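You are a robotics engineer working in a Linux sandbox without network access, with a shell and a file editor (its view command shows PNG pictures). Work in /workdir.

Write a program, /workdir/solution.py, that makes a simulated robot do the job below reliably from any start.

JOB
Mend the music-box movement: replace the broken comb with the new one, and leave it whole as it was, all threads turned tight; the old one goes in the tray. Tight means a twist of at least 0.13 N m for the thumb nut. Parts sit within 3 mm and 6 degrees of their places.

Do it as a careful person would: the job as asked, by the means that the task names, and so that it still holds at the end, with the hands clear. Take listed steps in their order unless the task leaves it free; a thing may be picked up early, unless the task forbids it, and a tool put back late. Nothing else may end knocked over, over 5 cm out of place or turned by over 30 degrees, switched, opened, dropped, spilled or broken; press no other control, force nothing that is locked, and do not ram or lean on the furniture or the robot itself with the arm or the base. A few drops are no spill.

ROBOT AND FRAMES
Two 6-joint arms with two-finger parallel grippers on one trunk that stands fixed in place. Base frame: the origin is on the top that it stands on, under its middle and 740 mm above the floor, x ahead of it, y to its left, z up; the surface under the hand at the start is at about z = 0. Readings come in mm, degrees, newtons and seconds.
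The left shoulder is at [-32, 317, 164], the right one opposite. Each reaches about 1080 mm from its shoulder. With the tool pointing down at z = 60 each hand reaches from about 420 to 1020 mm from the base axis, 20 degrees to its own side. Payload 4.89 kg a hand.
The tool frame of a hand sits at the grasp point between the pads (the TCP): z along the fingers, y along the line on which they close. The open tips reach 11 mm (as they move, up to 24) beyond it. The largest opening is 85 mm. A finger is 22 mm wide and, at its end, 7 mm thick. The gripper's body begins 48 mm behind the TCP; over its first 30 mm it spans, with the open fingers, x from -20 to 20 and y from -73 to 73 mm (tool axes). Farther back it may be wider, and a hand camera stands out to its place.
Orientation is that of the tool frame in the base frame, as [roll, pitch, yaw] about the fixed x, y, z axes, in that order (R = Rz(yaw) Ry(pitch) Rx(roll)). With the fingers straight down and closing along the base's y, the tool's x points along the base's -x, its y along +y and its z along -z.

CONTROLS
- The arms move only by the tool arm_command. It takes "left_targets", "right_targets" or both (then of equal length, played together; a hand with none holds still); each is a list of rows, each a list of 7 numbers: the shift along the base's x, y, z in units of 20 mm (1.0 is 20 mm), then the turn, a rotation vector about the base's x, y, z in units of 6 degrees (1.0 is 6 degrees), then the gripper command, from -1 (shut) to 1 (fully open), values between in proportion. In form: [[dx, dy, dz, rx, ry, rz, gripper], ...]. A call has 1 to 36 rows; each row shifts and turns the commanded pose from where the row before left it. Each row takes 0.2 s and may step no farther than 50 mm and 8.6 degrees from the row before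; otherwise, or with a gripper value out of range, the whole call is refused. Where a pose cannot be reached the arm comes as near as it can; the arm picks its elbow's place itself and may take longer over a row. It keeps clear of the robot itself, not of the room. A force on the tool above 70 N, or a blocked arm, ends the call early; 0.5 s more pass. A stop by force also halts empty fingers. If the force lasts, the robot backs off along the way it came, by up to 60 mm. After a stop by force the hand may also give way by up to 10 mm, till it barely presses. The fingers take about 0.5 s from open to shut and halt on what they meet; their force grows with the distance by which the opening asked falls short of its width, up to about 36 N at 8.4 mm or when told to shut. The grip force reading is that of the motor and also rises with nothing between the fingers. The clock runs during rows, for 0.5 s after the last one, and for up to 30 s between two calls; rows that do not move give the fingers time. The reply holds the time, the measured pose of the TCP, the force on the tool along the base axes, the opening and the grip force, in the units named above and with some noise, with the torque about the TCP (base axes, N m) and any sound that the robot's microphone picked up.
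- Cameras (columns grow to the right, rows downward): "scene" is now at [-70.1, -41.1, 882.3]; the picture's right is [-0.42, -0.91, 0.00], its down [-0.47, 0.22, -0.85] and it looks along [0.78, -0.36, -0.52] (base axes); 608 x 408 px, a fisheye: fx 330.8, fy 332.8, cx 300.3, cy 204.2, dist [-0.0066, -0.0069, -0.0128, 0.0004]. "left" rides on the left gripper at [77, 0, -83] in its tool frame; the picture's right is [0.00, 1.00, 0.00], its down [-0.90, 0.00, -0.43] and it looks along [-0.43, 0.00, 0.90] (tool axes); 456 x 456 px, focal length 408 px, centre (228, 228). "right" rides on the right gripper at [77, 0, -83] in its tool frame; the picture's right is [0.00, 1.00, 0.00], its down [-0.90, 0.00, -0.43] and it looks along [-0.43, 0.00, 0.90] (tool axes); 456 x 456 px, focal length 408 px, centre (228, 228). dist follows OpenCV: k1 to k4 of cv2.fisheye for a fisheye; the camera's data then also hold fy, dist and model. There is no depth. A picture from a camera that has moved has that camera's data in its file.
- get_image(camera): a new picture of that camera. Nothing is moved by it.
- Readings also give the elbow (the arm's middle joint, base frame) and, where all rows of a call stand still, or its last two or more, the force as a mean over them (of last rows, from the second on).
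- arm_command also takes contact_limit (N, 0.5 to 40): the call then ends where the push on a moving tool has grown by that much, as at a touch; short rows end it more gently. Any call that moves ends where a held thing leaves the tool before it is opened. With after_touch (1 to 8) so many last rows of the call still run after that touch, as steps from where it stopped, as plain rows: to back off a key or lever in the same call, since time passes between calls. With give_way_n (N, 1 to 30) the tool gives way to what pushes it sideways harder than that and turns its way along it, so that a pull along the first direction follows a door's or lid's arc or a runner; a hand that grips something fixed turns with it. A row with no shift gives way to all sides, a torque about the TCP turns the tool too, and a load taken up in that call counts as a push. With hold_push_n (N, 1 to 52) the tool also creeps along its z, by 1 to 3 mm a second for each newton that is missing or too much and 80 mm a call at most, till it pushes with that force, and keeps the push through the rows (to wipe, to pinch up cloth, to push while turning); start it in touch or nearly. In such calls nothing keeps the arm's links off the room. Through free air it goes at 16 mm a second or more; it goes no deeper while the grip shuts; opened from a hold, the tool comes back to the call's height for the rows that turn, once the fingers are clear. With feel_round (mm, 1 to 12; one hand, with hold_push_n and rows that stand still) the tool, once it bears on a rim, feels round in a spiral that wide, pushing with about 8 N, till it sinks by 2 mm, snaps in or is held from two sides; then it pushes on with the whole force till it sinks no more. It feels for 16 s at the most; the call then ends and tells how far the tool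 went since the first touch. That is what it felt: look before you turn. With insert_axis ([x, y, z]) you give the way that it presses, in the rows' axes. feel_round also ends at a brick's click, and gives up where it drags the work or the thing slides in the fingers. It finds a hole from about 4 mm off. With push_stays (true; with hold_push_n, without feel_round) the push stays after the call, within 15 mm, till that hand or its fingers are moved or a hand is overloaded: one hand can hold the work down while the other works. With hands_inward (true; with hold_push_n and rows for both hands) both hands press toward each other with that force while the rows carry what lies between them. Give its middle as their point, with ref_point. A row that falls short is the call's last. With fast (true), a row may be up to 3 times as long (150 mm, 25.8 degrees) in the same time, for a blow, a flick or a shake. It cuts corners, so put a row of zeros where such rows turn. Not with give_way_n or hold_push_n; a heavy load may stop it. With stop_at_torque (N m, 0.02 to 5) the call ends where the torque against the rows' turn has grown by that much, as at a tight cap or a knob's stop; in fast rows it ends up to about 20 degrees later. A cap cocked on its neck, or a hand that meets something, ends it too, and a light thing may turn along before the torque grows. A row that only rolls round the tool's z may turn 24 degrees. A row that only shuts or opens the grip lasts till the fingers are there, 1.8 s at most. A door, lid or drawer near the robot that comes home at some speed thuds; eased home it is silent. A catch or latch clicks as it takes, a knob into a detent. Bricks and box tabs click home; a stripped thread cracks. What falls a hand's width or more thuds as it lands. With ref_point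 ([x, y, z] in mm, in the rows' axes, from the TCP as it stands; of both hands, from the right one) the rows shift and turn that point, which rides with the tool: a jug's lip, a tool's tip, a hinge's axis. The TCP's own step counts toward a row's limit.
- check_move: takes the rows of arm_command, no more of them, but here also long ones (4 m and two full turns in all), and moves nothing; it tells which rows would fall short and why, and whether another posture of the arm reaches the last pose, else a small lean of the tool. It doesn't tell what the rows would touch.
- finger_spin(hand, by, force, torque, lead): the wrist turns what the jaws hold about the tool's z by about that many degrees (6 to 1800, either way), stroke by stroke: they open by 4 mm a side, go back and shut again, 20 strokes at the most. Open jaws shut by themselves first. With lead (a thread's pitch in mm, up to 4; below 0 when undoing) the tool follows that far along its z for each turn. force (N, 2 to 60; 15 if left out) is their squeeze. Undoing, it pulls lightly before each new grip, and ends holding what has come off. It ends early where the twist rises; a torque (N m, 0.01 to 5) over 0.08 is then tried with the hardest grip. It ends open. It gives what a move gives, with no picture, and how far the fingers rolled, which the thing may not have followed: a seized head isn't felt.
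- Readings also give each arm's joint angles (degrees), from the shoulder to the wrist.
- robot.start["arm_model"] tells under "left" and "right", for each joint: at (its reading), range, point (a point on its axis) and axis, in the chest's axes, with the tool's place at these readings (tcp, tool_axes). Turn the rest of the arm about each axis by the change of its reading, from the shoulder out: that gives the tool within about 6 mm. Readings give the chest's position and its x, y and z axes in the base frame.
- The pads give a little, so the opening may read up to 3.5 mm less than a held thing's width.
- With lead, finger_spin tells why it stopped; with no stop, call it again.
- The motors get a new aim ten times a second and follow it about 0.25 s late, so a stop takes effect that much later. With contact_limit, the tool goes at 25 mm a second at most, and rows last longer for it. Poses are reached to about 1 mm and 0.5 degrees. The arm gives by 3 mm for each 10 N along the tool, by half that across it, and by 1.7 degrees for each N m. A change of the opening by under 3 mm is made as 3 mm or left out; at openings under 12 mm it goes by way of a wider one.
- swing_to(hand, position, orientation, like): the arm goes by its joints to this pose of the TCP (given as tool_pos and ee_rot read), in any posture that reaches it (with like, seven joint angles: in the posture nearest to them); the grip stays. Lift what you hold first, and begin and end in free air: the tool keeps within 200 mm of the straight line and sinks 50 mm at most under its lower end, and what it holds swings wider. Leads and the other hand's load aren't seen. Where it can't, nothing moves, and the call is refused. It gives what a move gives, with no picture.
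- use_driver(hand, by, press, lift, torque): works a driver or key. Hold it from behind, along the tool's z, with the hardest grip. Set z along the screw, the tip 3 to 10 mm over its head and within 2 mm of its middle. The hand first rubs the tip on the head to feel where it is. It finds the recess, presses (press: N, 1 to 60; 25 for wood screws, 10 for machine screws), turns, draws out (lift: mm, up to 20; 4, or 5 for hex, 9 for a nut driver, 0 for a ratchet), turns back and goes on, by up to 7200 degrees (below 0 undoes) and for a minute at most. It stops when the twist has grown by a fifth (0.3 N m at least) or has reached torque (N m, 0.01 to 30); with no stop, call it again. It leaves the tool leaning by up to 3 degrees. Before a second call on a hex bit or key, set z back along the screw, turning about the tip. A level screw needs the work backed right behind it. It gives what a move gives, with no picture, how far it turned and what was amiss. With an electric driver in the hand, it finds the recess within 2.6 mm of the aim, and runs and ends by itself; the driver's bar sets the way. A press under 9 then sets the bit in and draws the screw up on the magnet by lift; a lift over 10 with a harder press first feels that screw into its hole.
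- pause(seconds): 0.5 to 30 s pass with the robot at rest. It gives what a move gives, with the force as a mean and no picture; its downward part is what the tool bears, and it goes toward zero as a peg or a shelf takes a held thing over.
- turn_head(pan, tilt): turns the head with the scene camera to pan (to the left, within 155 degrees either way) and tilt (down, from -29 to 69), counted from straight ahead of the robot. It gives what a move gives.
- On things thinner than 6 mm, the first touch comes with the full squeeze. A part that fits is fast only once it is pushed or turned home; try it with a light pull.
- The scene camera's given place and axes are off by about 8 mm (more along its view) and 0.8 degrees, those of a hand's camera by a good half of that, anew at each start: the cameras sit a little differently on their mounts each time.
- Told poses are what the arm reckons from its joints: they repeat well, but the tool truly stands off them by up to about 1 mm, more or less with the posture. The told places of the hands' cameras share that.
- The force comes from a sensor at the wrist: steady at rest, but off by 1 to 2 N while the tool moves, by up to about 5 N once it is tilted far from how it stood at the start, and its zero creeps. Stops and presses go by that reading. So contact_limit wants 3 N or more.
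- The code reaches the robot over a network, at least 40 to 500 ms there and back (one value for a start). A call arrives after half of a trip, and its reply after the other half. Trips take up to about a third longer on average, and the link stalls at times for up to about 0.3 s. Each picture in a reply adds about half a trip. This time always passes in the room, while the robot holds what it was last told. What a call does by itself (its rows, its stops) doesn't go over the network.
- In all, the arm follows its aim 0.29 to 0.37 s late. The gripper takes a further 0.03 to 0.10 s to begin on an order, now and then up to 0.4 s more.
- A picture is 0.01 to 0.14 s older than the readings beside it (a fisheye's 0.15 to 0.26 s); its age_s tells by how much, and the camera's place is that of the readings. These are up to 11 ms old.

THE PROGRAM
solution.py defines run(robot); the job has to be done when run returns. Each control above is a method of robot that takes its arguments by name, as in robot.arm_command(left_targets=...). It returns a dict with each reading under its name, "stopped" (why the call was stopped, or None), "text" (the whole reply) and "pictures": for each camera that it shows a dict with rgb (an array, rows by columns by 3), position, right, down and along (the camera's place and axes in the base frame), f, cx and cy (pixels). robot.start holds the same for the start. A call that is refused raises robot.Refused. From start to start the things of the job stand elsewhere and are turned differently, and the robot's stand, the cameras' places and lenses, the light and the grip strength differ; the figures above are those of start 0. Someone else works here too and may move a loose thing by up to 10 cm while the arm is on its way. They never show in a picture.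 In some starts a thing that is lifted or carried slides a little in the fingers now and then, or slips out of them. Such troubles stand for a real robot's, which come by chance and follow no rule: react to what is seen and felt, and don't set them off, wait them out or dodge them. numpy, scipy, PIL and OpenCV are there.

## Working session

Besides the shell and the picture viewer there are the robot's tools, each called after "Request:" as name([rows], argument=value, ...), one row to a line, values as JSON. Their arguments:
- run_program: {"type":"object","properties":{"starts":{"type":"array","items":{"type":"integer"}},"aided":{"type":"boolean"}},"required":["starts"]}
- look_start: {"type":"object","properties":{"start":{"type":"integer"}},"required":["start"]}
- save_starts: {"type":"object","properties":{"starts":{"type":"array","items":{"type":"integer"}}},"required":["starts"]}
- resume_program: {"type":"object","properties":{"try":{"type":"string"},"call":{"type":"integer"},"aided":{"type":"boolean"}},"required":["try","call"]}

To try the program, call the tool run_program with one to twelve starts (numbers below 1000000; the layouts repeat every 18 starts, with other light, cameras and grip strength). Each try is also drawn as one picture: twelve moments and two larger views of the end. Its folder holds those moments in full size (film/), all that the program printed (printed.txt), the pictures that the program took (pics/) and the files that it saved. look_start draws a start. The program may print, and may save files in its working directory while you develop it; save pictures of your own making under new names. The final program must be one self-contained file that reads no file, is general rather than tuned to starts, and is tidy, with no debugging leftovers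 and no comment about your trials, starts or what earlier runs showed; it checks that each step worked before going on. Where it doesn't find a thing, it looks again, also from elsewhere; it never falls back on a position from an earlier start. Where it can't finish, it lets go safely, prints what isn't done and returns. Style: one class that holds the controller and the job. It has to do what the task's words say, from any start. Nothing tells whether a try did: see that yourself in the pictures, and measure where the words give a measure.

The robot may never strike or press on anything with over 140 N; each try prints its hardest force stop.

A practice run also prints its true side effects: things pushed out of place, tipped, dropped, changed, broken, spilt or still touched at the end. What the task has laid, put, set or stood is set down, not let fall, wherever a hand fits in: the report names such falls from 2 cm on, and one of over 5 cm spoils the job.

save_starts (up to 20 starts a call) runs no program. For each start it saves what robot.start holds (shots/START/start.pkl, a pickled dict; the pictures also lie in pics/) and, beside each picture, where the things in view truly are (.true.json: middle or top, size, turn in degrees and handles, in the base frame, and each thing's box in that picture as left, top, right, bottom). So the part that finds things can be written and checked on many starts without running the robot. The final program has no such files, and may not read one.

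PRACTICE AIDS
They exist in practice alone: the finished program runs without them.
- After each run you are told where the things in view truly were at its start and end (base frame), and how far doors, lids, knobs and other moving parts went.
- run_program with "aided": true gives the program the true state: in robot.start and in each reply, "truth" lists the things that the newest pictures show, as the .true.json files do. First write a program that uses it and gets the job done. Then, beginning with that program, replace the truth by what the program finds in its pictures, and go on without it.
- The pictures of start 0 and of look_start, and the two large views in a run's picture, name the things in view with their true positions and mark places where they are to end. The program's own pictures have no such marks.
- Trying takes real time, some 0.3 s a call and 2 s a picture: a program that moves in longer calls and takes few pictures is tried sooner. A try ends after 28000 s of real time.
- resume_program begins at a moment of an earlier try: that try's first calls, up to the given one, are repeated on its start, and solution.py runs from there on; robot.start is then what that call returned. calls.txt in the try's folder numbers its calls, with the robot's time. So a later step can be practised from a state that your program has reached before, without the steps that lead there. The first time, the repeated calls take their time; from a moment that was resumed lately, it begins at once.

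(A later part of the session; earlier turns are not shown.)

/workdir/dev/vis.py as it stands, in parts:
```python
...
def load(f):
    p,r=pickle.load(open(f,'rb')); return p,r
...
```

Request:
run_program(starts=[2002,2003,2004,2005,2006,2007,2008,2009,2010,2011,2012,2013], aided=false)

```text
start 2002: the program ran to its end; ended at 1173 s after 276 calls; force stops 0; side effects: none; picture: runs/023_start2002/film.png
truly, at the start (base frame, mm): music box movement middle [678.0, -365.0, 31.0], turned 15.0 degrees; new comb middle [440.0, -286.0, 16.0], turned -34.0 degrees; clamp bar middle [666.0, -398.0, 48.0], turned 15.0 degrees; dust cover middle [678.0, -365.0, 61.0], turned 15.0 degrees; thumb nut middle [640.0, -405.0, 61.0], turned 15.0 degrees; thumb nut middle [692.0, -391.0, 61.0], turned 15.0 degrees; broken comb middle [663.0, -387.0, 40.0], turned 15.0 degrees; scrap top [925.0, -275.0, 4.0], turned 0.0 degrees; thread stand leaflet middle [380.0, -84.0, 133.0], turned -180.0 degrees; cone cup middle [635.0, 99.0, 6.0], turned 180.0 degrees; comb rest middle [439.0, -287.0, 6.0], turned -34.0 degrees; music box leaflet middle [815.0, -86.0, 133.0], turned 0.0 degrees; cone holder middle [744.0, 104.0, 20.0], turned -180.0 degrees; cone cup middle [630.0, 187.0, 6.0], turned 180.0 degrees; thread stand base middle [450.0, 200.0, 34.0], turned 180.0 degrees; cone holder middle [732.0, 177.0, 20.0], turned -180.0 degrees
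truly, at the end (base frame, mm): music box movement middle [674.0, -365.0, 31.0], turned 13.0 degrees; new comb middle [659.0, -385.0, 40.0], turned 13.0 degrees; clamp bar middle [661.0, -397.0, 48.0], turned 13.0 degrees; dust cover middle [675.0, -364.0, 61.0], turned 13.0 degrees; thumb nut middle [635.0, -403.0, 61.0], turned 97.0 degrees; thumb nut middle [688.0, -390.0, 61.0], turned 92.0 degrees; broken comb middle [925.0, -272.0, 8.0], turned 0.0 degrees; scrap top [925.0, -275.0, 4.0], turned 0.0 degrees; comb rest middle [439.0, -287.0, 6.0], turned -34.0 degrees; tray middle [925.0, -275.0, 11.0], turned 0.0 degrees; music box leaflet middle [815.0, -86.0, 133.0], turned 0.0 degrees; thread stand leaflet middle [380.0, -84.0, 133.0], turned -180.0 degrees; cone cup middle [635.0, 99.0, 6.0], turned 180.0 degrees; cone holder middle [744.0, 104.0, 20.0], turned -180.0 degrees; cone cup middle [630.0, 187.0, 6.0], turned 180.0 degrees; thread stand base middle [450.0, 200.0, 34.0], turned 180.0 degrees
Trying again: the old comb slipped out of the fingers.
Trying again: the clamp bar has slid in the fingers.
The movement is mended.

start 2003: the program ran to its end; ended at 1148 s after 239 calls; force stops 0; side effects: none; picture: runs/023_start2003/film.png
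truly, at the start (base frame, mm): music box movement middle [729.0, -329.0, 31.0], turned -39.0 degrees; new comb middle [533.0, -231.0, 16.0], turned 9.0 degrees; clamp bar middle [696.0, -337.0, 48.0], turned -39.0 degrees; dust cover middle [729.0, -328.0, 61.0], turned -39.0 degrees; thumb nut middle [717.0, -355.0, 61.0], turned -39.0 degrees; broken comb middle [703.0, -329.0, 40.0], turned -39.0 degrees; scrap top [975.0, -275.0, 4.0], turned 0.0 degrees; thread stand leaflet middle [430.0, -84.0, 133.0], turned 180.0 degrees; cone cup middle [685.0, 99.0, 6.0], turned 180.0 degrees; lower mast middle [348.0, 115.0, 62.0], turned 180.0 degrees; thread stand base middle [500.0, 200.0, 34.0], turned 180.0 degrees; cone cup middle [680.0, 187.0, 6.0], turned 180.0 degrees; cone holder middle [794.0, 104.0, 20.0], turned 180.0 degrees; cone holder middle [782.0, 177.0, 20.0], turned 180.0 degrees; peg block middle [320.0, 115.0, 11.0], turned 180.0 degrees; music box leaflet middle [865.0, -87.0, 133.0], turned 0.0 degrees
truly, at the end (base frame, mm): music box movement middle [724.0, -329.0, 31.0], turned -41.0 degrees; new comb middle [699.0, -329.0, 40.0], turned -42.0 degrees; clamp bar middle [690.0, -338.0, 48.0], turned -42.0 degrees; dust cover middle [724.0, -330.0, 61.0], turned -41.0 degrees; thumb nut middle [670.0, -319.0, 61.0], turned -137.0 degrees; thumb nut middle [710.0, -355.0, 61.0], turned 36.0 degrees; broken comb middle [981.0, -277.0, 8.0], turned -1.0 degrees; scrap top [975.0, -275.0, 4.0], turned 0.0 degrees; comb rest middle [534.0, -232.0, 6.0], turned 9.0 degrees; music box leaflet middle [865.0, -87.0, 133.0], turned 0.0 degrees; tray middle [975.0, -275.0, 11.0], turned 0.0 degrees; thread stand leaflet middle [430.0, -84.0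, 133.0], turned 180.0 degrees; cone cup middle [685.0, 99.0, 6.0], turned 180.0 degrees; lower mast middle [348.0, 115.0, 62.0], turned 180.0 degrees; thread stand base middle [500.0, 200.0, 34.0], turned 180.0 degrees; cone cup middle [680.0, 187.0, 6.0], turned 180.0 degrees
The movement is mended.

start 2004: the program ran to its end; ended at 1068 s after 234 calls; force stops 0; side effects: none; picture: runs/023_start2004/film.png
truly, at the start (base frame, mm): music box movement middle [759.0, -339.0, 31.0], turned 7.0 degrees; new comb middle [489.0, -295.0, 16.0], turned -17.0 degrees; clamp bar middle [743.0, -369.0, 48.0], turned 7.0 degrees; dust cover middle [759.0, -339.0, 61.0], turned 7.0 degrees; thumb nut middle [716.0, -372.0, 61.0], turned 7.0 degrees; thumb nut middle [769.0, -366.0, 61.0], turned 7.0 degrees; broken comb middle [741.0, -358.0, 40.0], turned 7.0 degrees; scrap top [975.0, -275.0, 4.0], turned 0.0 degrees; thread stand leaflet middle [430.0, -84.0, 133.0], turned -180.0 degrees; cone cup middle [685.0, 99.0, 6.0], turned 180.0 degrees; lower mast middle [348.0, 115.0, 62.0], turned -180.0 degrees; thread stand base middle [500.0, 200.0, 34.0], turned 180.0 degrees; cone cup middle [680.0, 187.0, 6.0], turned 180.0 degrees; comb rest middle [488.0, -296.0, 6.0], turned -17.0 degrees; cone holder middle [794.0, 104.0, 20.0], turned -180.0 degrees; cone holder middle [782.0, 177.0, 20.0], turned -180.0 degrees
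truly, at the end (base frame, mm): music box movement middle [757.0, -339.0, 31.0], turned 5.0 degrees; new comb middle [738.0, -356.0, 40.0], turned 5.0 degrees; clamp bar middle [740.0, -368.0, 48.0], turned 5.0 degrees; dust cover middle [757.0, -340.0, 61.0], turned 5.0 degrees; thumb nut middle [712.0, -371.0, 61.0], turned 85.0 degrees; thumb nut middle [766.0, -366.0, 61.0], turned 77.0 degrees; broken comb middle [982.0, -271.0, 8.0], turned -1.0 degrees; scrap top [975.0, -275.0, 4.0], turned 0.0 degrees; tray middle [975.0, -275.0, 11.0], turned 0.0 degrees; music box leaflet middle [873.0, -85.0, 133.0], turned -1.0 degrees; comb rest middle [488.0, -296.0, 6.0], turned -17.0 degrees; thread stand leaflet middle [430.0, -84.0, 133.0], turned -180.0 degrees; cone cup middle [685.0, 99.0, 6.0], turned 180.0 degrees; lower mast middle [348.0, 115.0, 62.0], turned -180.0 degrees; thread stand base middle [500.0, 200.0, 34.0], turned 180.0 degrees; cone cup middle [680.0, 187.0, 6.0], turned 180.0 degrees
The movement is mended.

start 2005: the program ran to its end; ended at 1100 s after 236 calls; force stops 0; side effects: none; picture: runs/023_start2005/film.png
truly, at the start (base frame, mm): music box movement middle [666.0, -368.0, 31.0], turned -15.0 degrees; new comb middle [435.0, -379.0, 16.0], turned 31.0 degrees; clamp bar middle [639.0, -389.0, 48.0], turned -15.0 degrees; dust cover middle [666.0, -368.0, 61.0], turned -15.0 degrees; thumb nut middle [613.0, -382.0, 61.0], turned -15.0 degrees; thumb nut middle [665.0, -396.0, 61.0], turned -15.0 degrees; broken comb middle [642.0, -378.0, 40.0], turned -15.0 degrees; scrap top [875.0, -325.0, 4.0], turned 0.0 degrees; thread stand leaflet middle [330.0, -134.0, 133.0], turned -180.0 degrees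; comb rest middle [435.0, -380.0, 6.0], turned 31.0 degrees; cone cup middle [585.0, 49.0, 6.0], turned 180.0 degrees; lower mast middle [248.0, 65.0, 62.0], turned -180.0 degrees; thread stand base middle [400.0, 150.0, 34.0], turned 180.0 degrees; cone cup middle [580.0, 137.0, 6.0], turned 180.0 degrees; cone holder middle [694.0, 54.0, 20.0], turned -180.0 degrees; music box leaflet middle [770.0, -109.0, 133.0], turned 0.0 degrees
truly, at the end (base frame, mm): music box movement middle [662.0, -367.0, 31.0], turned -17.0 degrees; new comb middle [638.0, -377.0, 40.0], turned -17.0 degrees; clamp bar middle [635.0, -388.0, 48.0], turned -17.0 degrees; dust cover middle [663.0, -368.0, 61.0], turned -17.0 degrees; thumb nut middle [608.0, -380.0, 61.0], turned 70.0 degrees; thumb nut middle [660.0, -396.0, 61.0], turned 66.0 degrees; broken comb middle [875.0, -323.0, 8.0], turned 0.0 degrees; scrap top [875.0, -325.0, 4.0], turned 0.0 degrees; tray middle [875.0, -325.0, 11.0], turned 0.0 degrees; comb rest middle [435.0, -380.0, 6.0], turned 31.0 degrees; thread stand leaflet middle [330.0, -134.0, 133.0], turned -180.0 degrees; music box leaflet middle [770.0, -109.0, 133.0], turned 0.0 degrees; cone cup middle [585.0, 49.0, 6.0], turned 180.0 degrees; lower mast middle [248.0, 65.0, 62.0], turned -180.0 degrees; thread stand base middle [400.0, 150.0, 34.0], turned 180.0 degrees; cone cup middle [580.0, 137.0, 6.0], turned 180.0 degrees
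The movement is mended.

start 2006: the program ran to its end; ended at 1158 s after 255 calls; force stops 0; side effects: none; picture: runs/023_start2006/film.png
truly, at the start (base frame, mm): music box movement middle [597.0, -414.0, 31.0], turned -3.0 degrees; new comb middle [368.0, -328.0, 16.0], turned 5.0 degrees; clamp bar middle [575.0, -441.0, 48.0], turned -3.0 degrees; dust cover middle [597.0, -414.0, 61.0], turned -3.0 degrees; thumb nut middle [548.0, -440.0, 61.0], turned -3.0 degrees; thumb nut middle [602.0, -443.0, 61.0], turned -3.0 degrees; broken comb middle [576.0, -430.0, 40.0], turned -3.0 degrees; scrap top [875.0, -325.0, 4.0], turned 0.0 degrees; music box leaflet middle [765.0, -137.0, 133.0], turned 0.0 degrees; thread stand leaflet middle [330.0, -134.0, 133.0], turned 180.0 degrees; cone cup middle [585.0, 49.0, 6.0], turned 180.0 degrees; cone holder middle [694.0, 54.0, 20.0], turned 180.0 degrees; cone cup middle [580.0, 137.0, 6.0], turned 180.0 degrees; cone holder middle [682.0, 127.0, 20.0], turned 180.0 degrees; thread stand base middle [400.0, 150.0, 34.0], turned 180.0 degrees; cone holder middle [670.0, 200.0, 20.0], turned 180.0 degrees
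truly, at the end (base frame, mm): music box movement middle [593.0, -413.0, 31.0], turned -5.0 degrees; new comb middle [572.0, -427.0, 40.0], turned -5.0 degrees; clamp bar middle [570.0, -440.0, 48.0], turned -5.0 degrees; dust cover middle [594.0, -414.0, 61.0], turned -5.0 degrees; thumb nut middle [544.0, -437.0, 61.0], turned 66.0 degrees; thumb nut middle [597.0, -442.0, 61.0], turned 71.0 degrees; broken comb middle [875.0, -324.0, 8.0], turned 0.0 degrees; scrap top [875.0, -325.0, 4.0], turned 0.0 degrees; comb rest middle [369.0, -330.0, 6.0], turned 5.0 degrees; music box leaflet middle [765.0, -137.0, 133.0], turned 0.0 degrees; thread stand leaflet middle [330.0, -134.0, 133.0], turned 180.0 degrees; cone cup middle [585.0, 49.0, 6.0], turned 180.0 degrees; tray middle [875.0, -325.0, 11.0], turned 0.0 degrees; cone holder middle [694.0, 54.0, 20.0], turned 180.0 degrees; cone cup middle [580.0, 137.0, 6.0], turned 180.0 degrees; cone holder middle [682.0, 127.0, 20.0], turned 180.0 degrees
The movement is mended.

start 2007: the program ran to its end; ended at 1088 s after 243 calls; force stops 0; side effects: none; picture: runs/023_start2007/film.png
truly, at the start (base frame, mm): music box movement middle [611.0, -479.0, 31.0], turned -31.0 degrees; new comb middle [404.0, -411.0, 16.0], turned -11.0 degrees; clamp bar middle [579.0, -493.0, 48.0], turned -31.0 degrees; dust cover middle [611.0, -479.0, 61.0], turned -31.0 degrees; thumb nut middle [556.0, -479.0, 61.0], turned -31.0 degrees; thumb nut middle [603.0, -507.0, 61.0], turned -31.0 degrees; broken comb middle [585.0, -483.0, 40.0], turned -31.0 degrees; scrap top [875.0, -375.0, 4.0], turned 0.0 degrees; thread stand leaflet middle [330.0, -178.0, 133.0], turned -180.0 degrees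; lower mast middle [248.0, 15.0, 62.0], turned -180.0 degrees; thread stand base middle [400.0, 100.0, 34.0], turned -180.0 degrees; peg block middle [220.0, 15.0, 11.0], turned -180.0 degrees; comb rest middle [404.0, -413.0, 6.0], turned -11.0 degrees; blue thread cone middle [215.0, 120.0, 50.0], turned -180.0 degrees; cone cup middle [585.0, -1.0, 6.0], turned -180.0 degrees; cone cup middle [580.0, 87.0, 6.0], turned -180.0 degrees
truly, at the end (base frame, mm): music box movement middle [606.0, -479.0, 31.0], turned -33.0 degrees; new comb middle [581.0, -481.0, 40.0], turned -33.0 degrees; clamp bar middle [575.0, -492.0, 48.0], turned -34.0 degrees; dust cover middle [607.0, -479.0, 61.0], turned -33.0 degrees; thumb nut middle [552.0, -477.0, 61.0], turned 26.0 degrees; thumb nut middle [597.0, -506.0, 61.0], turned 42.0 degrees; broken comb middle [875.0, -374.0, 8.0], turned 1.0 degrees; scrap top [875.0, -375.0, 4.0], turned 0.0 degrees; comb rest middle [404.0, -413.0, 6.0], turned -11.0 degrees; thread stand leaflet middle [339.0, -172.0, 133.0], turned 179.0 degrees; tray middle [875.0, -375.0, 11.0], turned 0.0 degrees; music box leaflet middle [765.0, -186.0, 133.0], turned 0.0 degrees; lower mast middle [248.0, 15.0, 62.0], turned -180.0 degrees; thread stand base middle [400.0, 100.0, 34.0], turned -180.0 degrees; peg block middle [220.0, 15.0, 11.0], turned -180.0 degrees; blue thread cone middle [215.0, 120.0, 50.0], turned -180.0 degrees
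The movement is mended.

start 2008: the program ran to its end; ended at 1202 s after 257 calls; force stops 0; side effects: none; picture: runs/023_start2008/film.png
truly, at the start (base frame, mm): music box movement middle [511.0, -475.0, 31.0], turned 22.0 degrees; new comb middle [432.0, -316.0, 16.0], turned -31.0 degrees; clamp bar middle [503.0, -508.0, 48.0], turned 22.0 degrees; dust cover middle [511.0, -475.0, 61.0], turned 22.0 degrees; thumb nut middle [478.0, -518.0, 61.0], turned 22.0 degrees; thumb nut middle [528.0, -499.0, 61.0], turned 22.0 degrees; broken comb middle [499.0, -498.0, 40.0], turned 22.0 degrees; scrap top [735.0, -365.0, 4.0], turned 177.0 degrees; thread stand leaflet middle [330.0, -134.0, 133.0], turned -180.0 degrees; lower mast middle [248.0, 65.0, 62.0], turned -180.0 degrees; thread stand base middle [400.0, 150.0, 34.0], turned 180.0 degrees; peg block middle [220.0, 65.0, 11.0], turned -180.0 degrees; blue thread cone middle [215.0, 170.0, 50.0], turned -180.0 degrees; cone cup middle [585.0, 49.0, 6.0], turned 180.0 degrees; comb rest middle [431.0, -317.0, 6.0], turned -31.0 degrees; cone cup middle [580.0, 137.0, 6.0], turned 180.0 degrees
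truly, at the end (base frame, mm): music box movement middle [507.0, -474.0, 31.0], turned 19.0 degrees; new comb middle [493.0, -496.0, 40.0], turned 19.0 degrees; clamp bar middle [497.0, -507.0, 48.0], turned 19.0 degrees; dust cover middle [508.0, -474.0, 61.0], turned 19.0 degrees; thumb nut middle [472.0, -515.0, 61.0], turned 81.0 degrees; thumb nut middle [523.0, -498.0, 61.0], turned 97.0 degrees; broken comb middle [736.0, -363.0, 8.0], turned -3.0 degrees; scrap top [735.0, -365.0, 4.0], turned 177.0 degrees; comb rest middle [431.0, -317.0, 6.0], turned -31.0 degrees; thread stand leaflet middle [330.0, -134.0, 133.0], turned -180.0 degrees; tray middle [735.0, -365.0, 11.0], turned 177.0 degrees; lower mast middle [248.0, 65.0, 62.0], turned -180.0 degrees; thread stand base middle [400.0, 150.0, 34.0], turned 180.0 degrees; peg block middle [220.0, 65.0, 11.0], turned -180.0 degrees; music box leaflet middle [766.0, -187.0, 133.0], turned 0.0 degrees; blue thread cone middle [215.0, 170.0, 50.0], turned -180.0 degrees
Trying again: the thumb nut is not where it was.
The movement is mended.

start 2009: the program ran to its end; ended at 1160 s after 241 calls; force stops 0; side effects: none; picture: runs/023_start2009/film.png
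truly, at the start (base frame, mm): music box movement middle [653.0, -449.0, 31.0], turned -20.0 degrees; new comb middle [384.0, -452.0, 16.0], turned -22.0 degrees; clamp bar middle [625.0, -468.0, 48.0], turned -20.0 degrees; dust cover middle [653.0, -449.0, 61.0], turned -20.0 degrees; thumb nut middle [599.0, -459.0, 61.0], turned -20.0 degrees; thumb nut middle [650.0, -477.0, 61.0], turned -20.0 degrees; broken comb middle [629.0, -457.0, 40.0], turned -20.0 degrees; scrap top [875.0, -325.0, 4.0], turned 0.0 degrees; thread stand leaflet middle [330.0, -134.0, 133.0], turned 180.0 degrees; lower mast middle [248.0, 65.0, 62.0], turned 180.0 degrees; thread stand base middle [400.0, 150.0, 34.0], turned 180.0 degrees; peg block middle [220.0, 65.0, 11.0], turned 180.0 degrees; blue thread cone middle [215.0, 170.0, 50.0], turned 180.0 degrees; cone cup middle [585.0, 49.0, 6.0], turned 180.0 degrees; cone cup middle [580.0, 137.0, 6.0], turned 180.0 degrees; red thread cone middle [100.0, 80.0, 50.0], turned 180.0 degrees
truly, at the end (base frame, mm): music box movement middle [648.0, -448.0, 31.0], turned -23.0 degrees; new comb middle [624.0, -455.0, 40.0], turned -22.0 degrees; clamp bar middle [618.0, -466.0, 48.0], turned -23.0 degrees; dust cover middle [649.0, -447.0, 61.0], turned -23.0 degrees; thumb nut middle [594.0, -455.0, 61.0], turned 35.0 degrees; thumb nut middle [644.0, -476.0, 61.0], turned 51.0 degrees; broken comb middle [876.0, -321.0, 8.0], turned 0.0 degrees; scrap top [875.0, -325.0, 4.0], turned 0.0 degrees; tray middle [875.0, -325.0, 11.0], turned 0.0 degrees; comb rest middle [384.0, -454.0, 6.0], turned -22.0 degrees; thread stand leaflet middle [330.0, -134.0, 133.0], turned 180.0 degrees; music box leaflet middle [765.0, -137.0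, 133.0], turned 0.0 degrees; lower mast middle [248.0, 65.0, 62.0], turned 180.0 degrees; thread stand base middle [400.0, 150.0, 34.0], turned 180.0 degrees; peg block middle [220.0, 65.0, 11.0], turned 180.0 degrees; blue thread cone middle [215.0, 170.0, 50.0], turned 180.0 degrees
The movement is mended.

start 2010: the program ran to its end; ended at 1148 s after 263 calls; force stops 0; side effects: none; picture: runs/023_start2010/film.png
truly, at the start (base frame, mm): music box movement middle [671.0, -331.0, 31.0], turned 26.0 degrees; new comb middle [448.0, -390.0, 16.0], turned -27.0 degrees; clamp bar middle [666.0, -365.0, 48.0], turned 26.0 degrees; dust cover middle [671.0, -331.0, 61.0], turned 26.0 degrees; broken comb middle [661.0, -355.0, 40.0], turned 26.0 degrees; scrap top [925.0, -275.0, 4.0], turned 0.0 degrees; thread stand leaflet middle [380.0, -84.0, 133.0], turned 180.0 degrees; comb rest middle [447.0, -391.0, 6.0], turned -27.0 degrees; lower mast middle [298.0, 115.0, 62.0], turned 180.0 degrees; peg block middle [270.0, 115.0, 11.0], turned 180.0 degrees; blue thread cone middle [265.0, 220.0, 50.0], turned 180.0 degrees; red thread cone middle [150.0, 130.0, 50.0], turned 180.0 degrees
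truly, at the end (base frame, mm): music box movement middle [670.0, -331.0, 31.0], turned 25.0 degrees; new comb middle [659.0, -355.0, 40.0], turned 26.0 degrees; clamp bar middle [665.0, -365.0, 48.0], turned 24.0 degrees; dust cover middle [671.0, -330.0, 61.0], turned 25.0 degrees; thumb nut middle [640.0, -377.0, 61.0], turned 100.0 degrees; thumb nut middle [689.0, -354.0, 61.0], turned 100.0 degrees; broken comb middle [926.0, -275.0, 8.0], turned 0.0 degrees; scrap top [925.0, -275.0, 4.0], turned 0.0 degrees; comb rest middle [448.0, -391.0, 6.0], turned -27.0 degrees; music box leaflet middle [815.0, -87.0, 133.0], turned 0.0 degrees; tray middle [925.0, -275.0, 11.0], turned 0.0 degrees; thread stand leaflet middle [380.0, -84.0, 133.0], turned 180.0 degrees; lower mast middle [298.0, 115.0, 62.0], turned 180.0 degrees; peg block middle [270.0, 115.0, 11.0], turned 180.0 degrees; blue thread cone middle [265.0, 220.0, 50.0], turned 180.0 degrees; red thread cone middle [150.0, 130.0, 50.0], turned 180.0 degrees
Trying again: the new comb has slid in the fingers.
The movement is mended.

start 2011: the program ran to its end; ended at 1234 s after 261 calls; force stops 0; side effects: none; picture: runs/023_start2011/film.png
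truly, at the start (base frame, mm): music box movement middle [678.0, -387.0, 31.0], turned 9.0 degrees; new comb middle [506.0, -293.0, 16.0], turned -37.0 degrees; clamp bar middle [662.0, -418.0, 48.0], turned 9.0 degrees; dust cover middle [678.0, -387.0, 61.0], turned 9.0 degrees; thumb nut middle [636.0, -422.0, 61.0], turned 9.0 degrees; thumb nut middle [689.0, -414.0, 61.0], turned 9.0 degrees; broken comb middle [660.0, -407.0, 40.0], turned 9.0 degrees; scrap top [925.0, -275.0, 4.0], turned 0.0 degrees; thread stand leaflet middle [380.0, -84.0, 133.0], turned 180.0 degrees; lower mast middle [298.0, 115.0, 62.0], turned 180.0 degrees; cone cup middle [635.0, 99.0, 6.0], turned 180.0 degrees; thread stand base middle [450.0, 200.0, 34.0], turned 180.0 degrees; peg block middle [270.0, 115.0, 11.0], turned 180.0 degrees; cone cup middle [630.0, 187.0, 6.0], turned 180.0 degrees; comb rest middle [505.0, -294.0, 6.0], turned -37.0 degrees; blue thread cone middle [265.0, 220.0, 50.0], turned 180.0 degrees
truly, at the end (base frame, mm): music box movement middle [675.0, -387.0, 31.0], turned 7.0 degrees; new comb middle [657.0, -405.0, 40.0], turned 7.0 degrees; clamp bar middle [659.0, -418.0, 48.0], turned 8.0 degrees; dust cover middle [676.0, -386.0, 61.0], turned 7.0 degrees; thumb nut middle [632.0, -421.0, 61.0], turned 95.0 degrees; thumb nut middle [685.0, -414.0, 61.0], turned 68.0 degrees; broken comb middle [925.0, -273.0, 8.0], turned 0.0 degrees; scrap top [925.0, -275.0, 4.0], turned 0.0 degrees; comb rest middle [505.0, -295.0, 6.0], turned -37.0 degrees; thread stand leaflet middle [380.0, -84.0, 133.0], turned 180.0 degrees; tray middle [925.0, -275.0, 11.0], turned 0.0 degrees; lower mast middle [298.0, 115.0, 62.0], turned 180.0 degrees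; music box leaflet middle [820.0, -87.0, 133.0], turned 0.0 degrees; cone cup middle [635.0, 99.0, 6.0], turned 180.0 degrees; thread stand base middle [450.0, 200.0, 34.0], turned 180.0 degrees; peg block middle [270.0, 115.0, 11.0], turned 180.0 degrees
Trying again: the new comb has slid in the fingers.
The movement is mended.

start 2012: the program ran to its end; ended at 1221 s after 303 calls; force stops 0; side effects: none; picture: runs/023_start2012/film.png
truly, at the start (base frame, mm): music box movement middle [744.0, -326.0, 31.0], turned -7.0 degrees; new comb middle [510.0, -292.0, 16.0], turned 28.0 degrees; clamp bar middle [721.0, -351.0, 48.0], turned -7.0 degrees; dust cover middle [744.0, -326.0, 61.0], turned -7.0 degrees; thumb nut middle [694.0, -348.0, 61.0], turned -7.0 degrees; thumb nut middle [748.0, -355.0, 61.0], turned -7.0 degrees; broken comb middle [722.0, -340.0, 40.0], turned -7.0 degrees; scrap top [1025.0, -225.0, 4.0], turned 0.0 degrees; thread stand leaflet middle [480.0, -34.0, 133.0], turned -180.0 degrees; lower mast middle [398.0, 165.0, 62.0], turned -180.0 degrees; comb rest middle [510.0, -294.0, 6.0], turned 28.0 degrees; cone cup middle [735.0, 149.0, 6.0], turned 180.0 degrees; thread stand base middle [550.0, 250.0, 34.0], turned 180.0 degrees; peg block middle [370.0, 165.0, 11.0], turned -180.0 degrees; blue thread cone middle [365.0, 270.0, 50.0], turned -180.0 degrees; cone cup middle [730.0, 237.0, 6.0], turned 180.0 degrees
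truly, at the end (base frame, mm): music box movement middle [742.0, -326.0, 31.0], turned -8.0 degrees; new comb middle [720.0, -339.0, 40.0], turned -8.0 degrees; clamp bar middle [719.0, -351.0, 48.0], turned -8.0 degrees; dust cover middle [742.0, -327.0, 61.0], turned -8.0 degrees; thumb nut middle [691.0, -347.0, 61.0], turned 74.0 degrees; thumb nut middle [744.0, -355.0, 61.0], turned 57.0 degrees; broken comb middle [1041.0, -223.0, 8.0], turned 0.0 degrees; scrap top [1025.0, -225.0, 4.0], turned 0.0 degrees; comb rest middle [508.0, -306.0, 6.0], turned 48.0 degrees; thread stand leaflet middle [480.0, -34.0, 133.0], turned -180.0 degrees; tray middle [1025.0, -225.0, 11.0], turned 0.0 degrees; music box leaflet middle [915.0, -36.0, 133.0], turned 0.0 degrees; lower mast middle [398.0, 165.0, 62.0], turned -180.0 degrees; cone cup middle [735.0, 149.0, 6.0], turned 180.0 degrees; thread stand base middle [550.0, 250.0, 34.0], turned 180.0 degrees; peg block middle [370.0, 165.0, 11.0], turned -180.0 degrees
Trying again: the dust cover has slid in the fingers.
Trying again: the dust cover slipped out of the fingers.
The movement is mended.

start 2013: the program ran to its end; ended at 1167 s after 242 calls; force stops 0; side effects: none; picture: runs/023_start2013/film.png
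truly, at the start (base frame, mm): music box movement middle [734.0, -382.0, 31.0], turned -41.0 degrees; new comb middle [514.0, -352.0, 16.0], turned -2.0 degrees; clamp bar middle [700.0, -390.0, 48.0], turned -41.0 degrees; dust cover middle [734.0, -382.0, 61.0], turned -41.0 degrees; thumb nut middle [680.0, -372.0, 61.0], turned -41.0 degrees; thumb nut middle [721.0, -407.0, 61.0], turned -41.0 degrees; broken comb middle [708.0, -381.0, 40.0], turned -41.0 degrees; scrap top [975.0, -275.0, 4.0], turned 0.0 degrees; thread stand leaflet middle [430.0, -84.0, 133.0], turned 180.0 degrees; cone cup middle [685.0, 99.0, 6.0], turned 180.0 degrees; comb rest middle [514.0, -354.0, 6.0], turned -2.0 degrees; lower mast middle [348.0, 115.0, 62.0], turned 180.0 degrees; thread stand base middle [500.0, 200.0, 34.0], turned 180.0 degrees; cone cup middle [680.0, 187.0, 6.0], turned 180.0 degrees; cone holder middle [794.0, 104.0, 20.0], turned 180.0 degrees; music box leaflet middle [867.0, -74.0, 133.0], turned 1.0 degrees
truly, at the end (base frame, mm): music box movement middle [731.0, -382.0, 31.0], turned -42.0 degrees; new comb middle [706.0, -380.0, 40.0], turned -42.0 degrees; clamp bar middle [698.0, -389.0, 48.0], turned -42.0 degrees; dust cover middle [731.0, -382.0, 61.0], turned -42.0 degrees; thumb nut middle [677.0, -371.0, 61.0], turned 45.0 degrees; thumb nut middle [718.0, -407.0, 61.0], turned 25.0 degrees; broken comb middle [982.0, -274.0, 8.0], turned 0.0 degrees; scrap top [975.0, -275.0, 4.0], turned 0.0 degrees; comb rest middle [514.0, -354.0, 6.0], turned -2.0 degrees; thread stand leaflet middle [430.0, -84.0, 133.0], turned 180.0 degrees; tray middle [975.0, -275.0, 11.0], turned 0.0 degrees; music box leaflet middle [867.0, -74.0,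 133.0], turned 1.0 degrees; cone cup middle [685.0, 99.0, 6.0], turned 180.0 degrees; lower mast middle [348.0, 115.0, 62.0], turned 180.0 degrees; thread stand base middle [500.0, 200.0, 34.0], turned 180.0 degrees; cone cup middle [680.0, 187.0, 6.0], turned 180.0 degrees
The movement is mended.
```

```bash
cd /workdir; cmp solution.py dev/final_v5.py && cmp solution.py runs/023_start2013/solution.py && echo same_file
python3 - <<'E'
import numpy as np
# movement, new comb, bar, cover, nut, nut  (x, y, turn) as reported at the end
D={
2002:[(674,-365,13),(659,-385,13),(661,-397,13),(675,-364,13),(635,-403),(688,-390)],
2003:[(724,-329,-41),(699,-329,-42),(690,-338,-42),(724,-330,-41),(670,-319),(710,-355)],
2004:[(757,-339,5),(738,-356,5),(740,-368,5),(757,-340,5),(712,-371),(766,-366)],
2005:[(662,-367,-17),(638,-377,-17),(635,-388,-17),(663,-368,-17),(608,-380),(660,-396)],
2006:[(593,-413,-5),(572,-427,-5),(570,-440,-5),(594,-414,-5),(544,-437),(597,-442)],
2007:[(606,-479,-33),(581,-481,-33),(575,-492,-34),(607,-479,-33),(552,-477),(597,-506)],
2008:[(507,-474,19),(493,-496,19),(497,-507,19),(508,-474,19),(472,-515),(523,-498)],
2009:[(648,-448,-23),(624,-455,-22),(618,-466,-23),(649,-447,-23),(594,-455),(644,-476)],
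2010:[(670,-331,25),(659,-355,26),(665,-365,24),(671,-330,25),(640,-377),(689,-354)],
2011:[(675,-387,7),(657,-405,7),(659,-418,8),(676,-386,7),(632,-421),(685,-414)],
2012:[(742,-326,-8),(720,-339,-8),(719,-351,-8),(742,-327,-8),(691,-347),(744,-355)],
2013:[(731,-382,-42),(706,-380,-42),(698,-389,-42),(731,-382,-42),(677,-371),(718,-407)]}
home=[(-20,-16.5),(-20,-28),(0,0),(-47,-28),(7,-28)]
for s,(m,*p) in D.items():
    a=np.radians(m[2]);R=np.array([[np.cos(a),np.sin(a)],[-np.sin(a),np.cos(a)]])
    print(s,[round(float(np.linalg.norm(R@(np.array(q[:2])-m[:2])-h)),1) for q,h in zip(p,home)],max(abs(q[2]-m[2]) for q in p[:3]))
E
grep -i -c torque runs/023_start20*/calls.txt; grep -i 'spin' runs/023_start2012/calls.txt | tail -6 | cut -c1-260
```

```text
same_file
2002 [1.0, 0.3, 1.4, 0.5, 1.1] 0
2003 [1.1, 1.1, 1.0, 0.3, 1.0] 1
2004 [1.3, 0.8, 1.0, 0.6, 0.5] 0
2005 [0.1, 0.3, 1.4, 0.9, 0.5] 0
2006 [0.8, 1.1, 1.4, 0.3, 0.7] 0
2007 [1.2, 1.1, 1.0, 0.7, 0.5] 1
2008 [0.5, 0.2, 1.0, 0.8, 0.3] 0
2009 [0.9, 0.7, 1.4, 0.5, 0.7] 1
2010 [0.6, 1.3, 1.4, 1.1, 1.0] 1
2011 [0.8, 0.9, 1.4, 0.5, 0.4] 1
2012 [0.6, 0.7, 1.0, 0.6, 1.1] 0
2013 [1.3, 0.7, 0.0, 0.5, 0.7] 0
runs/023_start2002/calls.txt:0
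runs/023_start2003/calls.txt:0
runs/023_start2004/calls.txt:0
runs/023_start2005/calls.txt:0
runs/023_start2006/calls.txt:0
runs/023_start2007/calls.txt:0
runs/023_start2008/calls.txt:0
runs/023_start2009/calls.txt:0
runs/023_start2010/calls.txt:0
runs/023_start2011/calls.txt:0
runs/023_start2012/calls.txt:0
runs/023_start2013/calls.txt:0
184 768.8 s finger_spin
185 828.8 s finger_spin
186 852.7 s finger_spin
209 954.3 s finger_spin
210 1014.6 s finger_spin
211 1038.2 s finger_spin
```

View /workdir/runs/023_start2012/film.png

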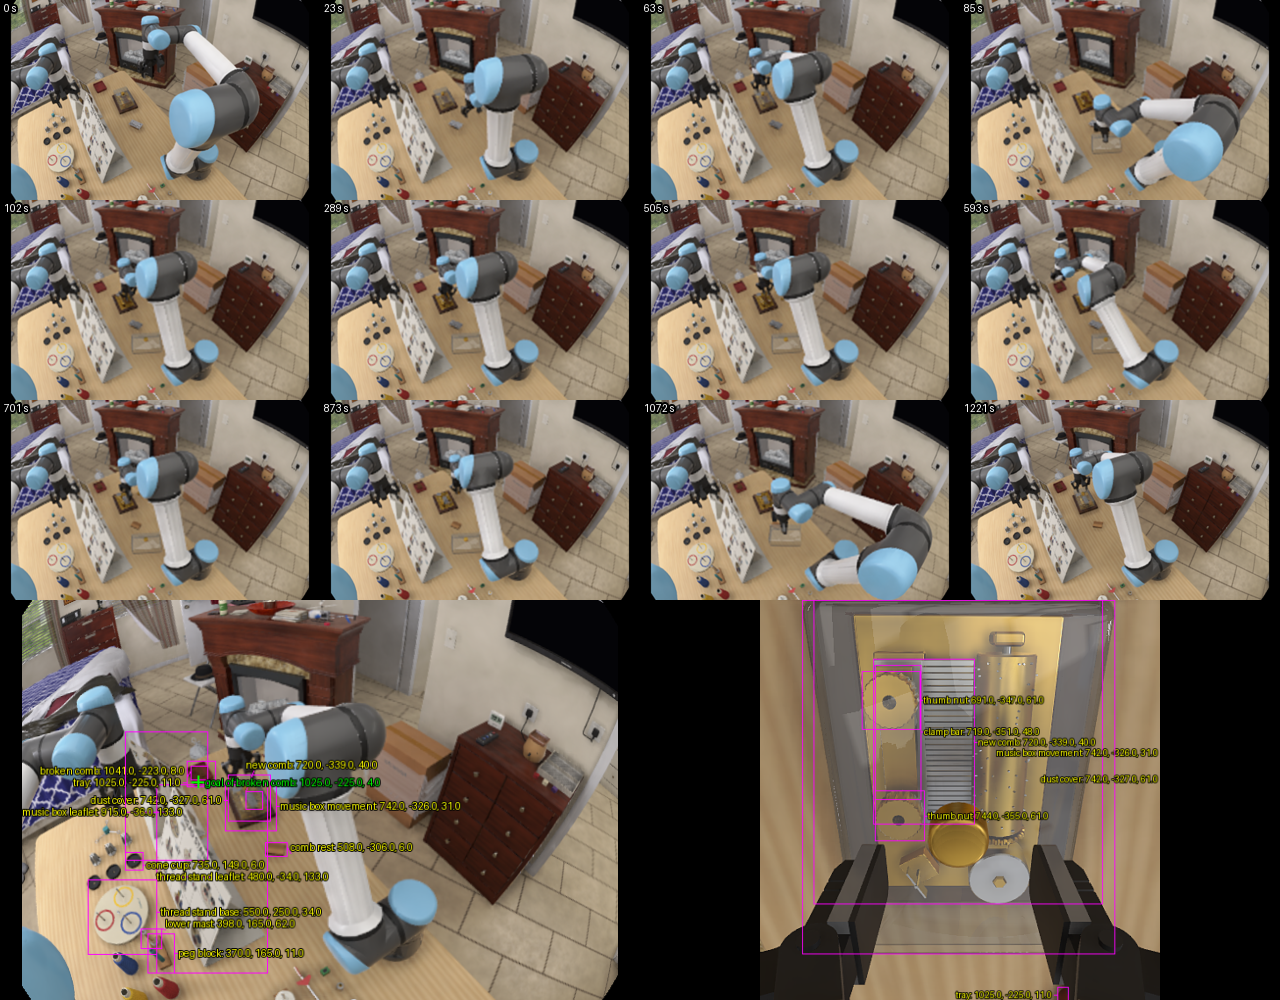

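View /workdir/runs/023_start2002/film.png

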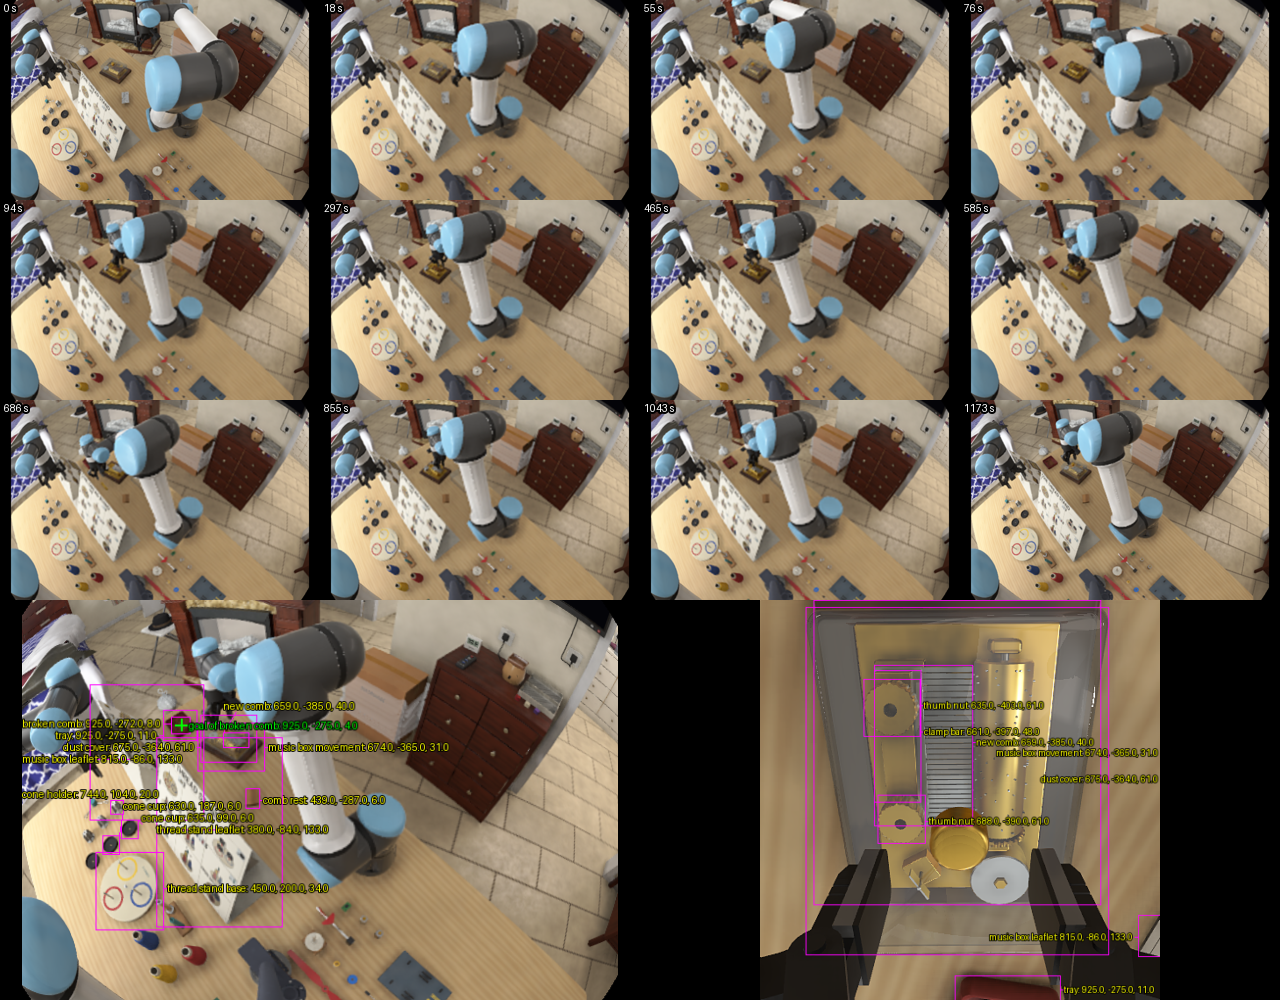

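```bash
cd /workdir/runs/023_start2012; python3 - <<'E'
import json,glob,numpy as np,cv2
t={int(l.split()[0]):l.split()[1] for l in open('calls.txt') if l.split() and l.split()[0].isdigit()}
tiles=[]
for f in sorted(glob.glob('pics/*_right.json')):
    n=int(f[5:8])
    if n<140: continue
    d=json.load(open(f)); p=np.array(d['position'])
    v=np.array([509,-300,6])-p
    z=v@d['along']; u=228+408*(v@d['right'])/z; w=228+408*(v@d['down'])/z
    if z>0 and -10<u<466 and -10<w<466:
        im=cv2.resize(cv2.imread(f.replace('.json','.png')),(300,300))
        cv2.putText(im,f"{n} {t.get(n)}s",(4,18),0,0.6,(0,255,0),2); tiles.append(im)
print(len(tiles))
tiles=tiles[:5]+tiles[5:][-15:]
while len(tiles)%5: tiles.append(tiles[0]*0)
cv2.imwrite('/workdir/dev/rest2012.png',np.vstack([np.hstack(tiles[i:i+5]) for i in range(0,len(tiles),5)]))
E
```

```text
15
```

View /workdir/dev/rest2012.png

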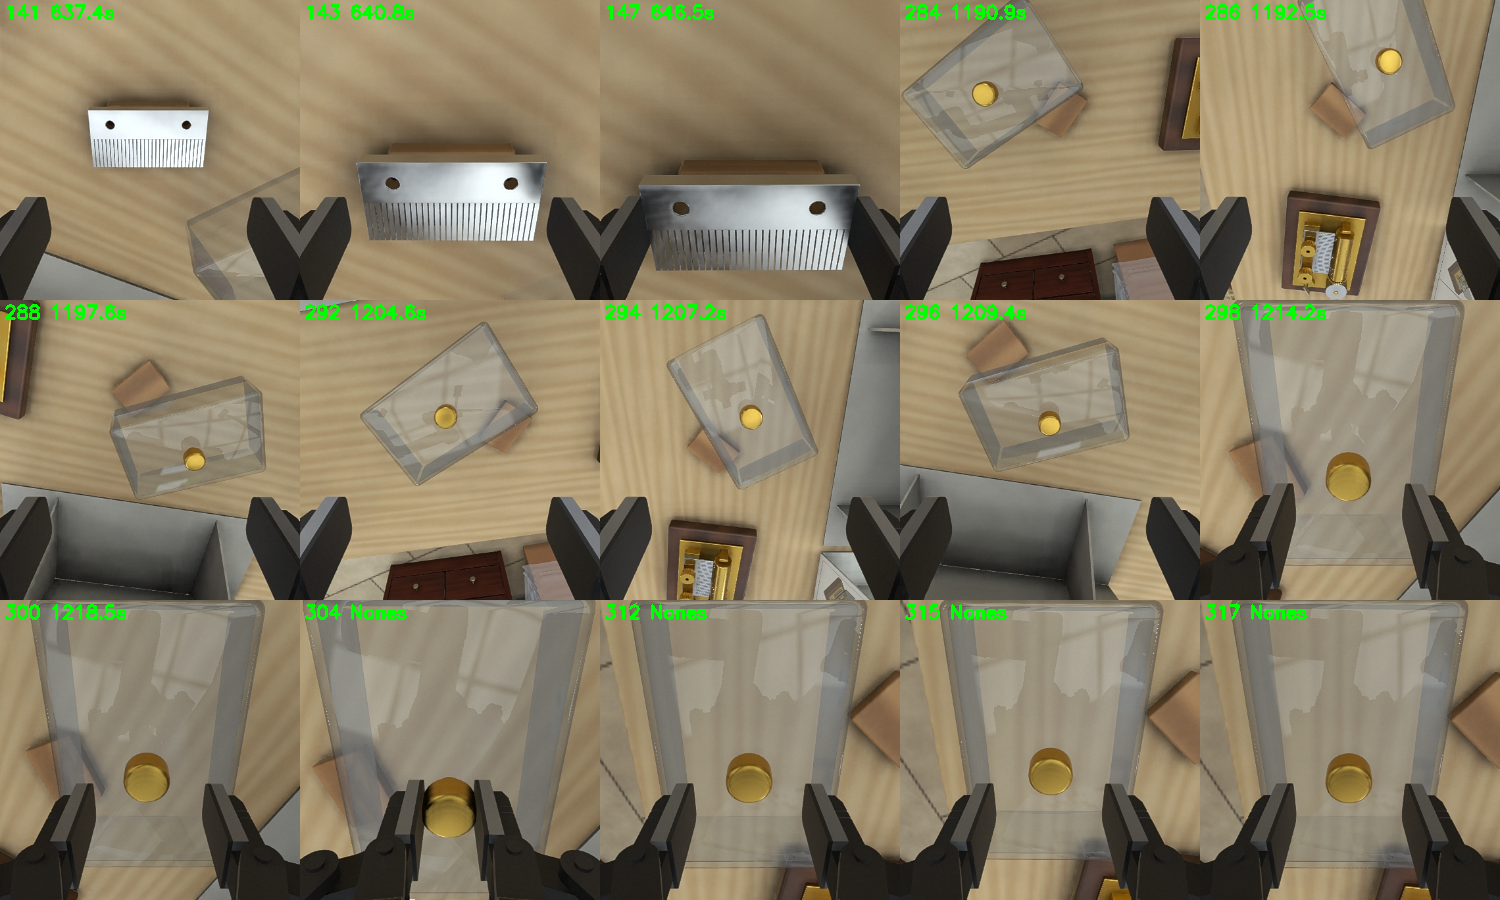

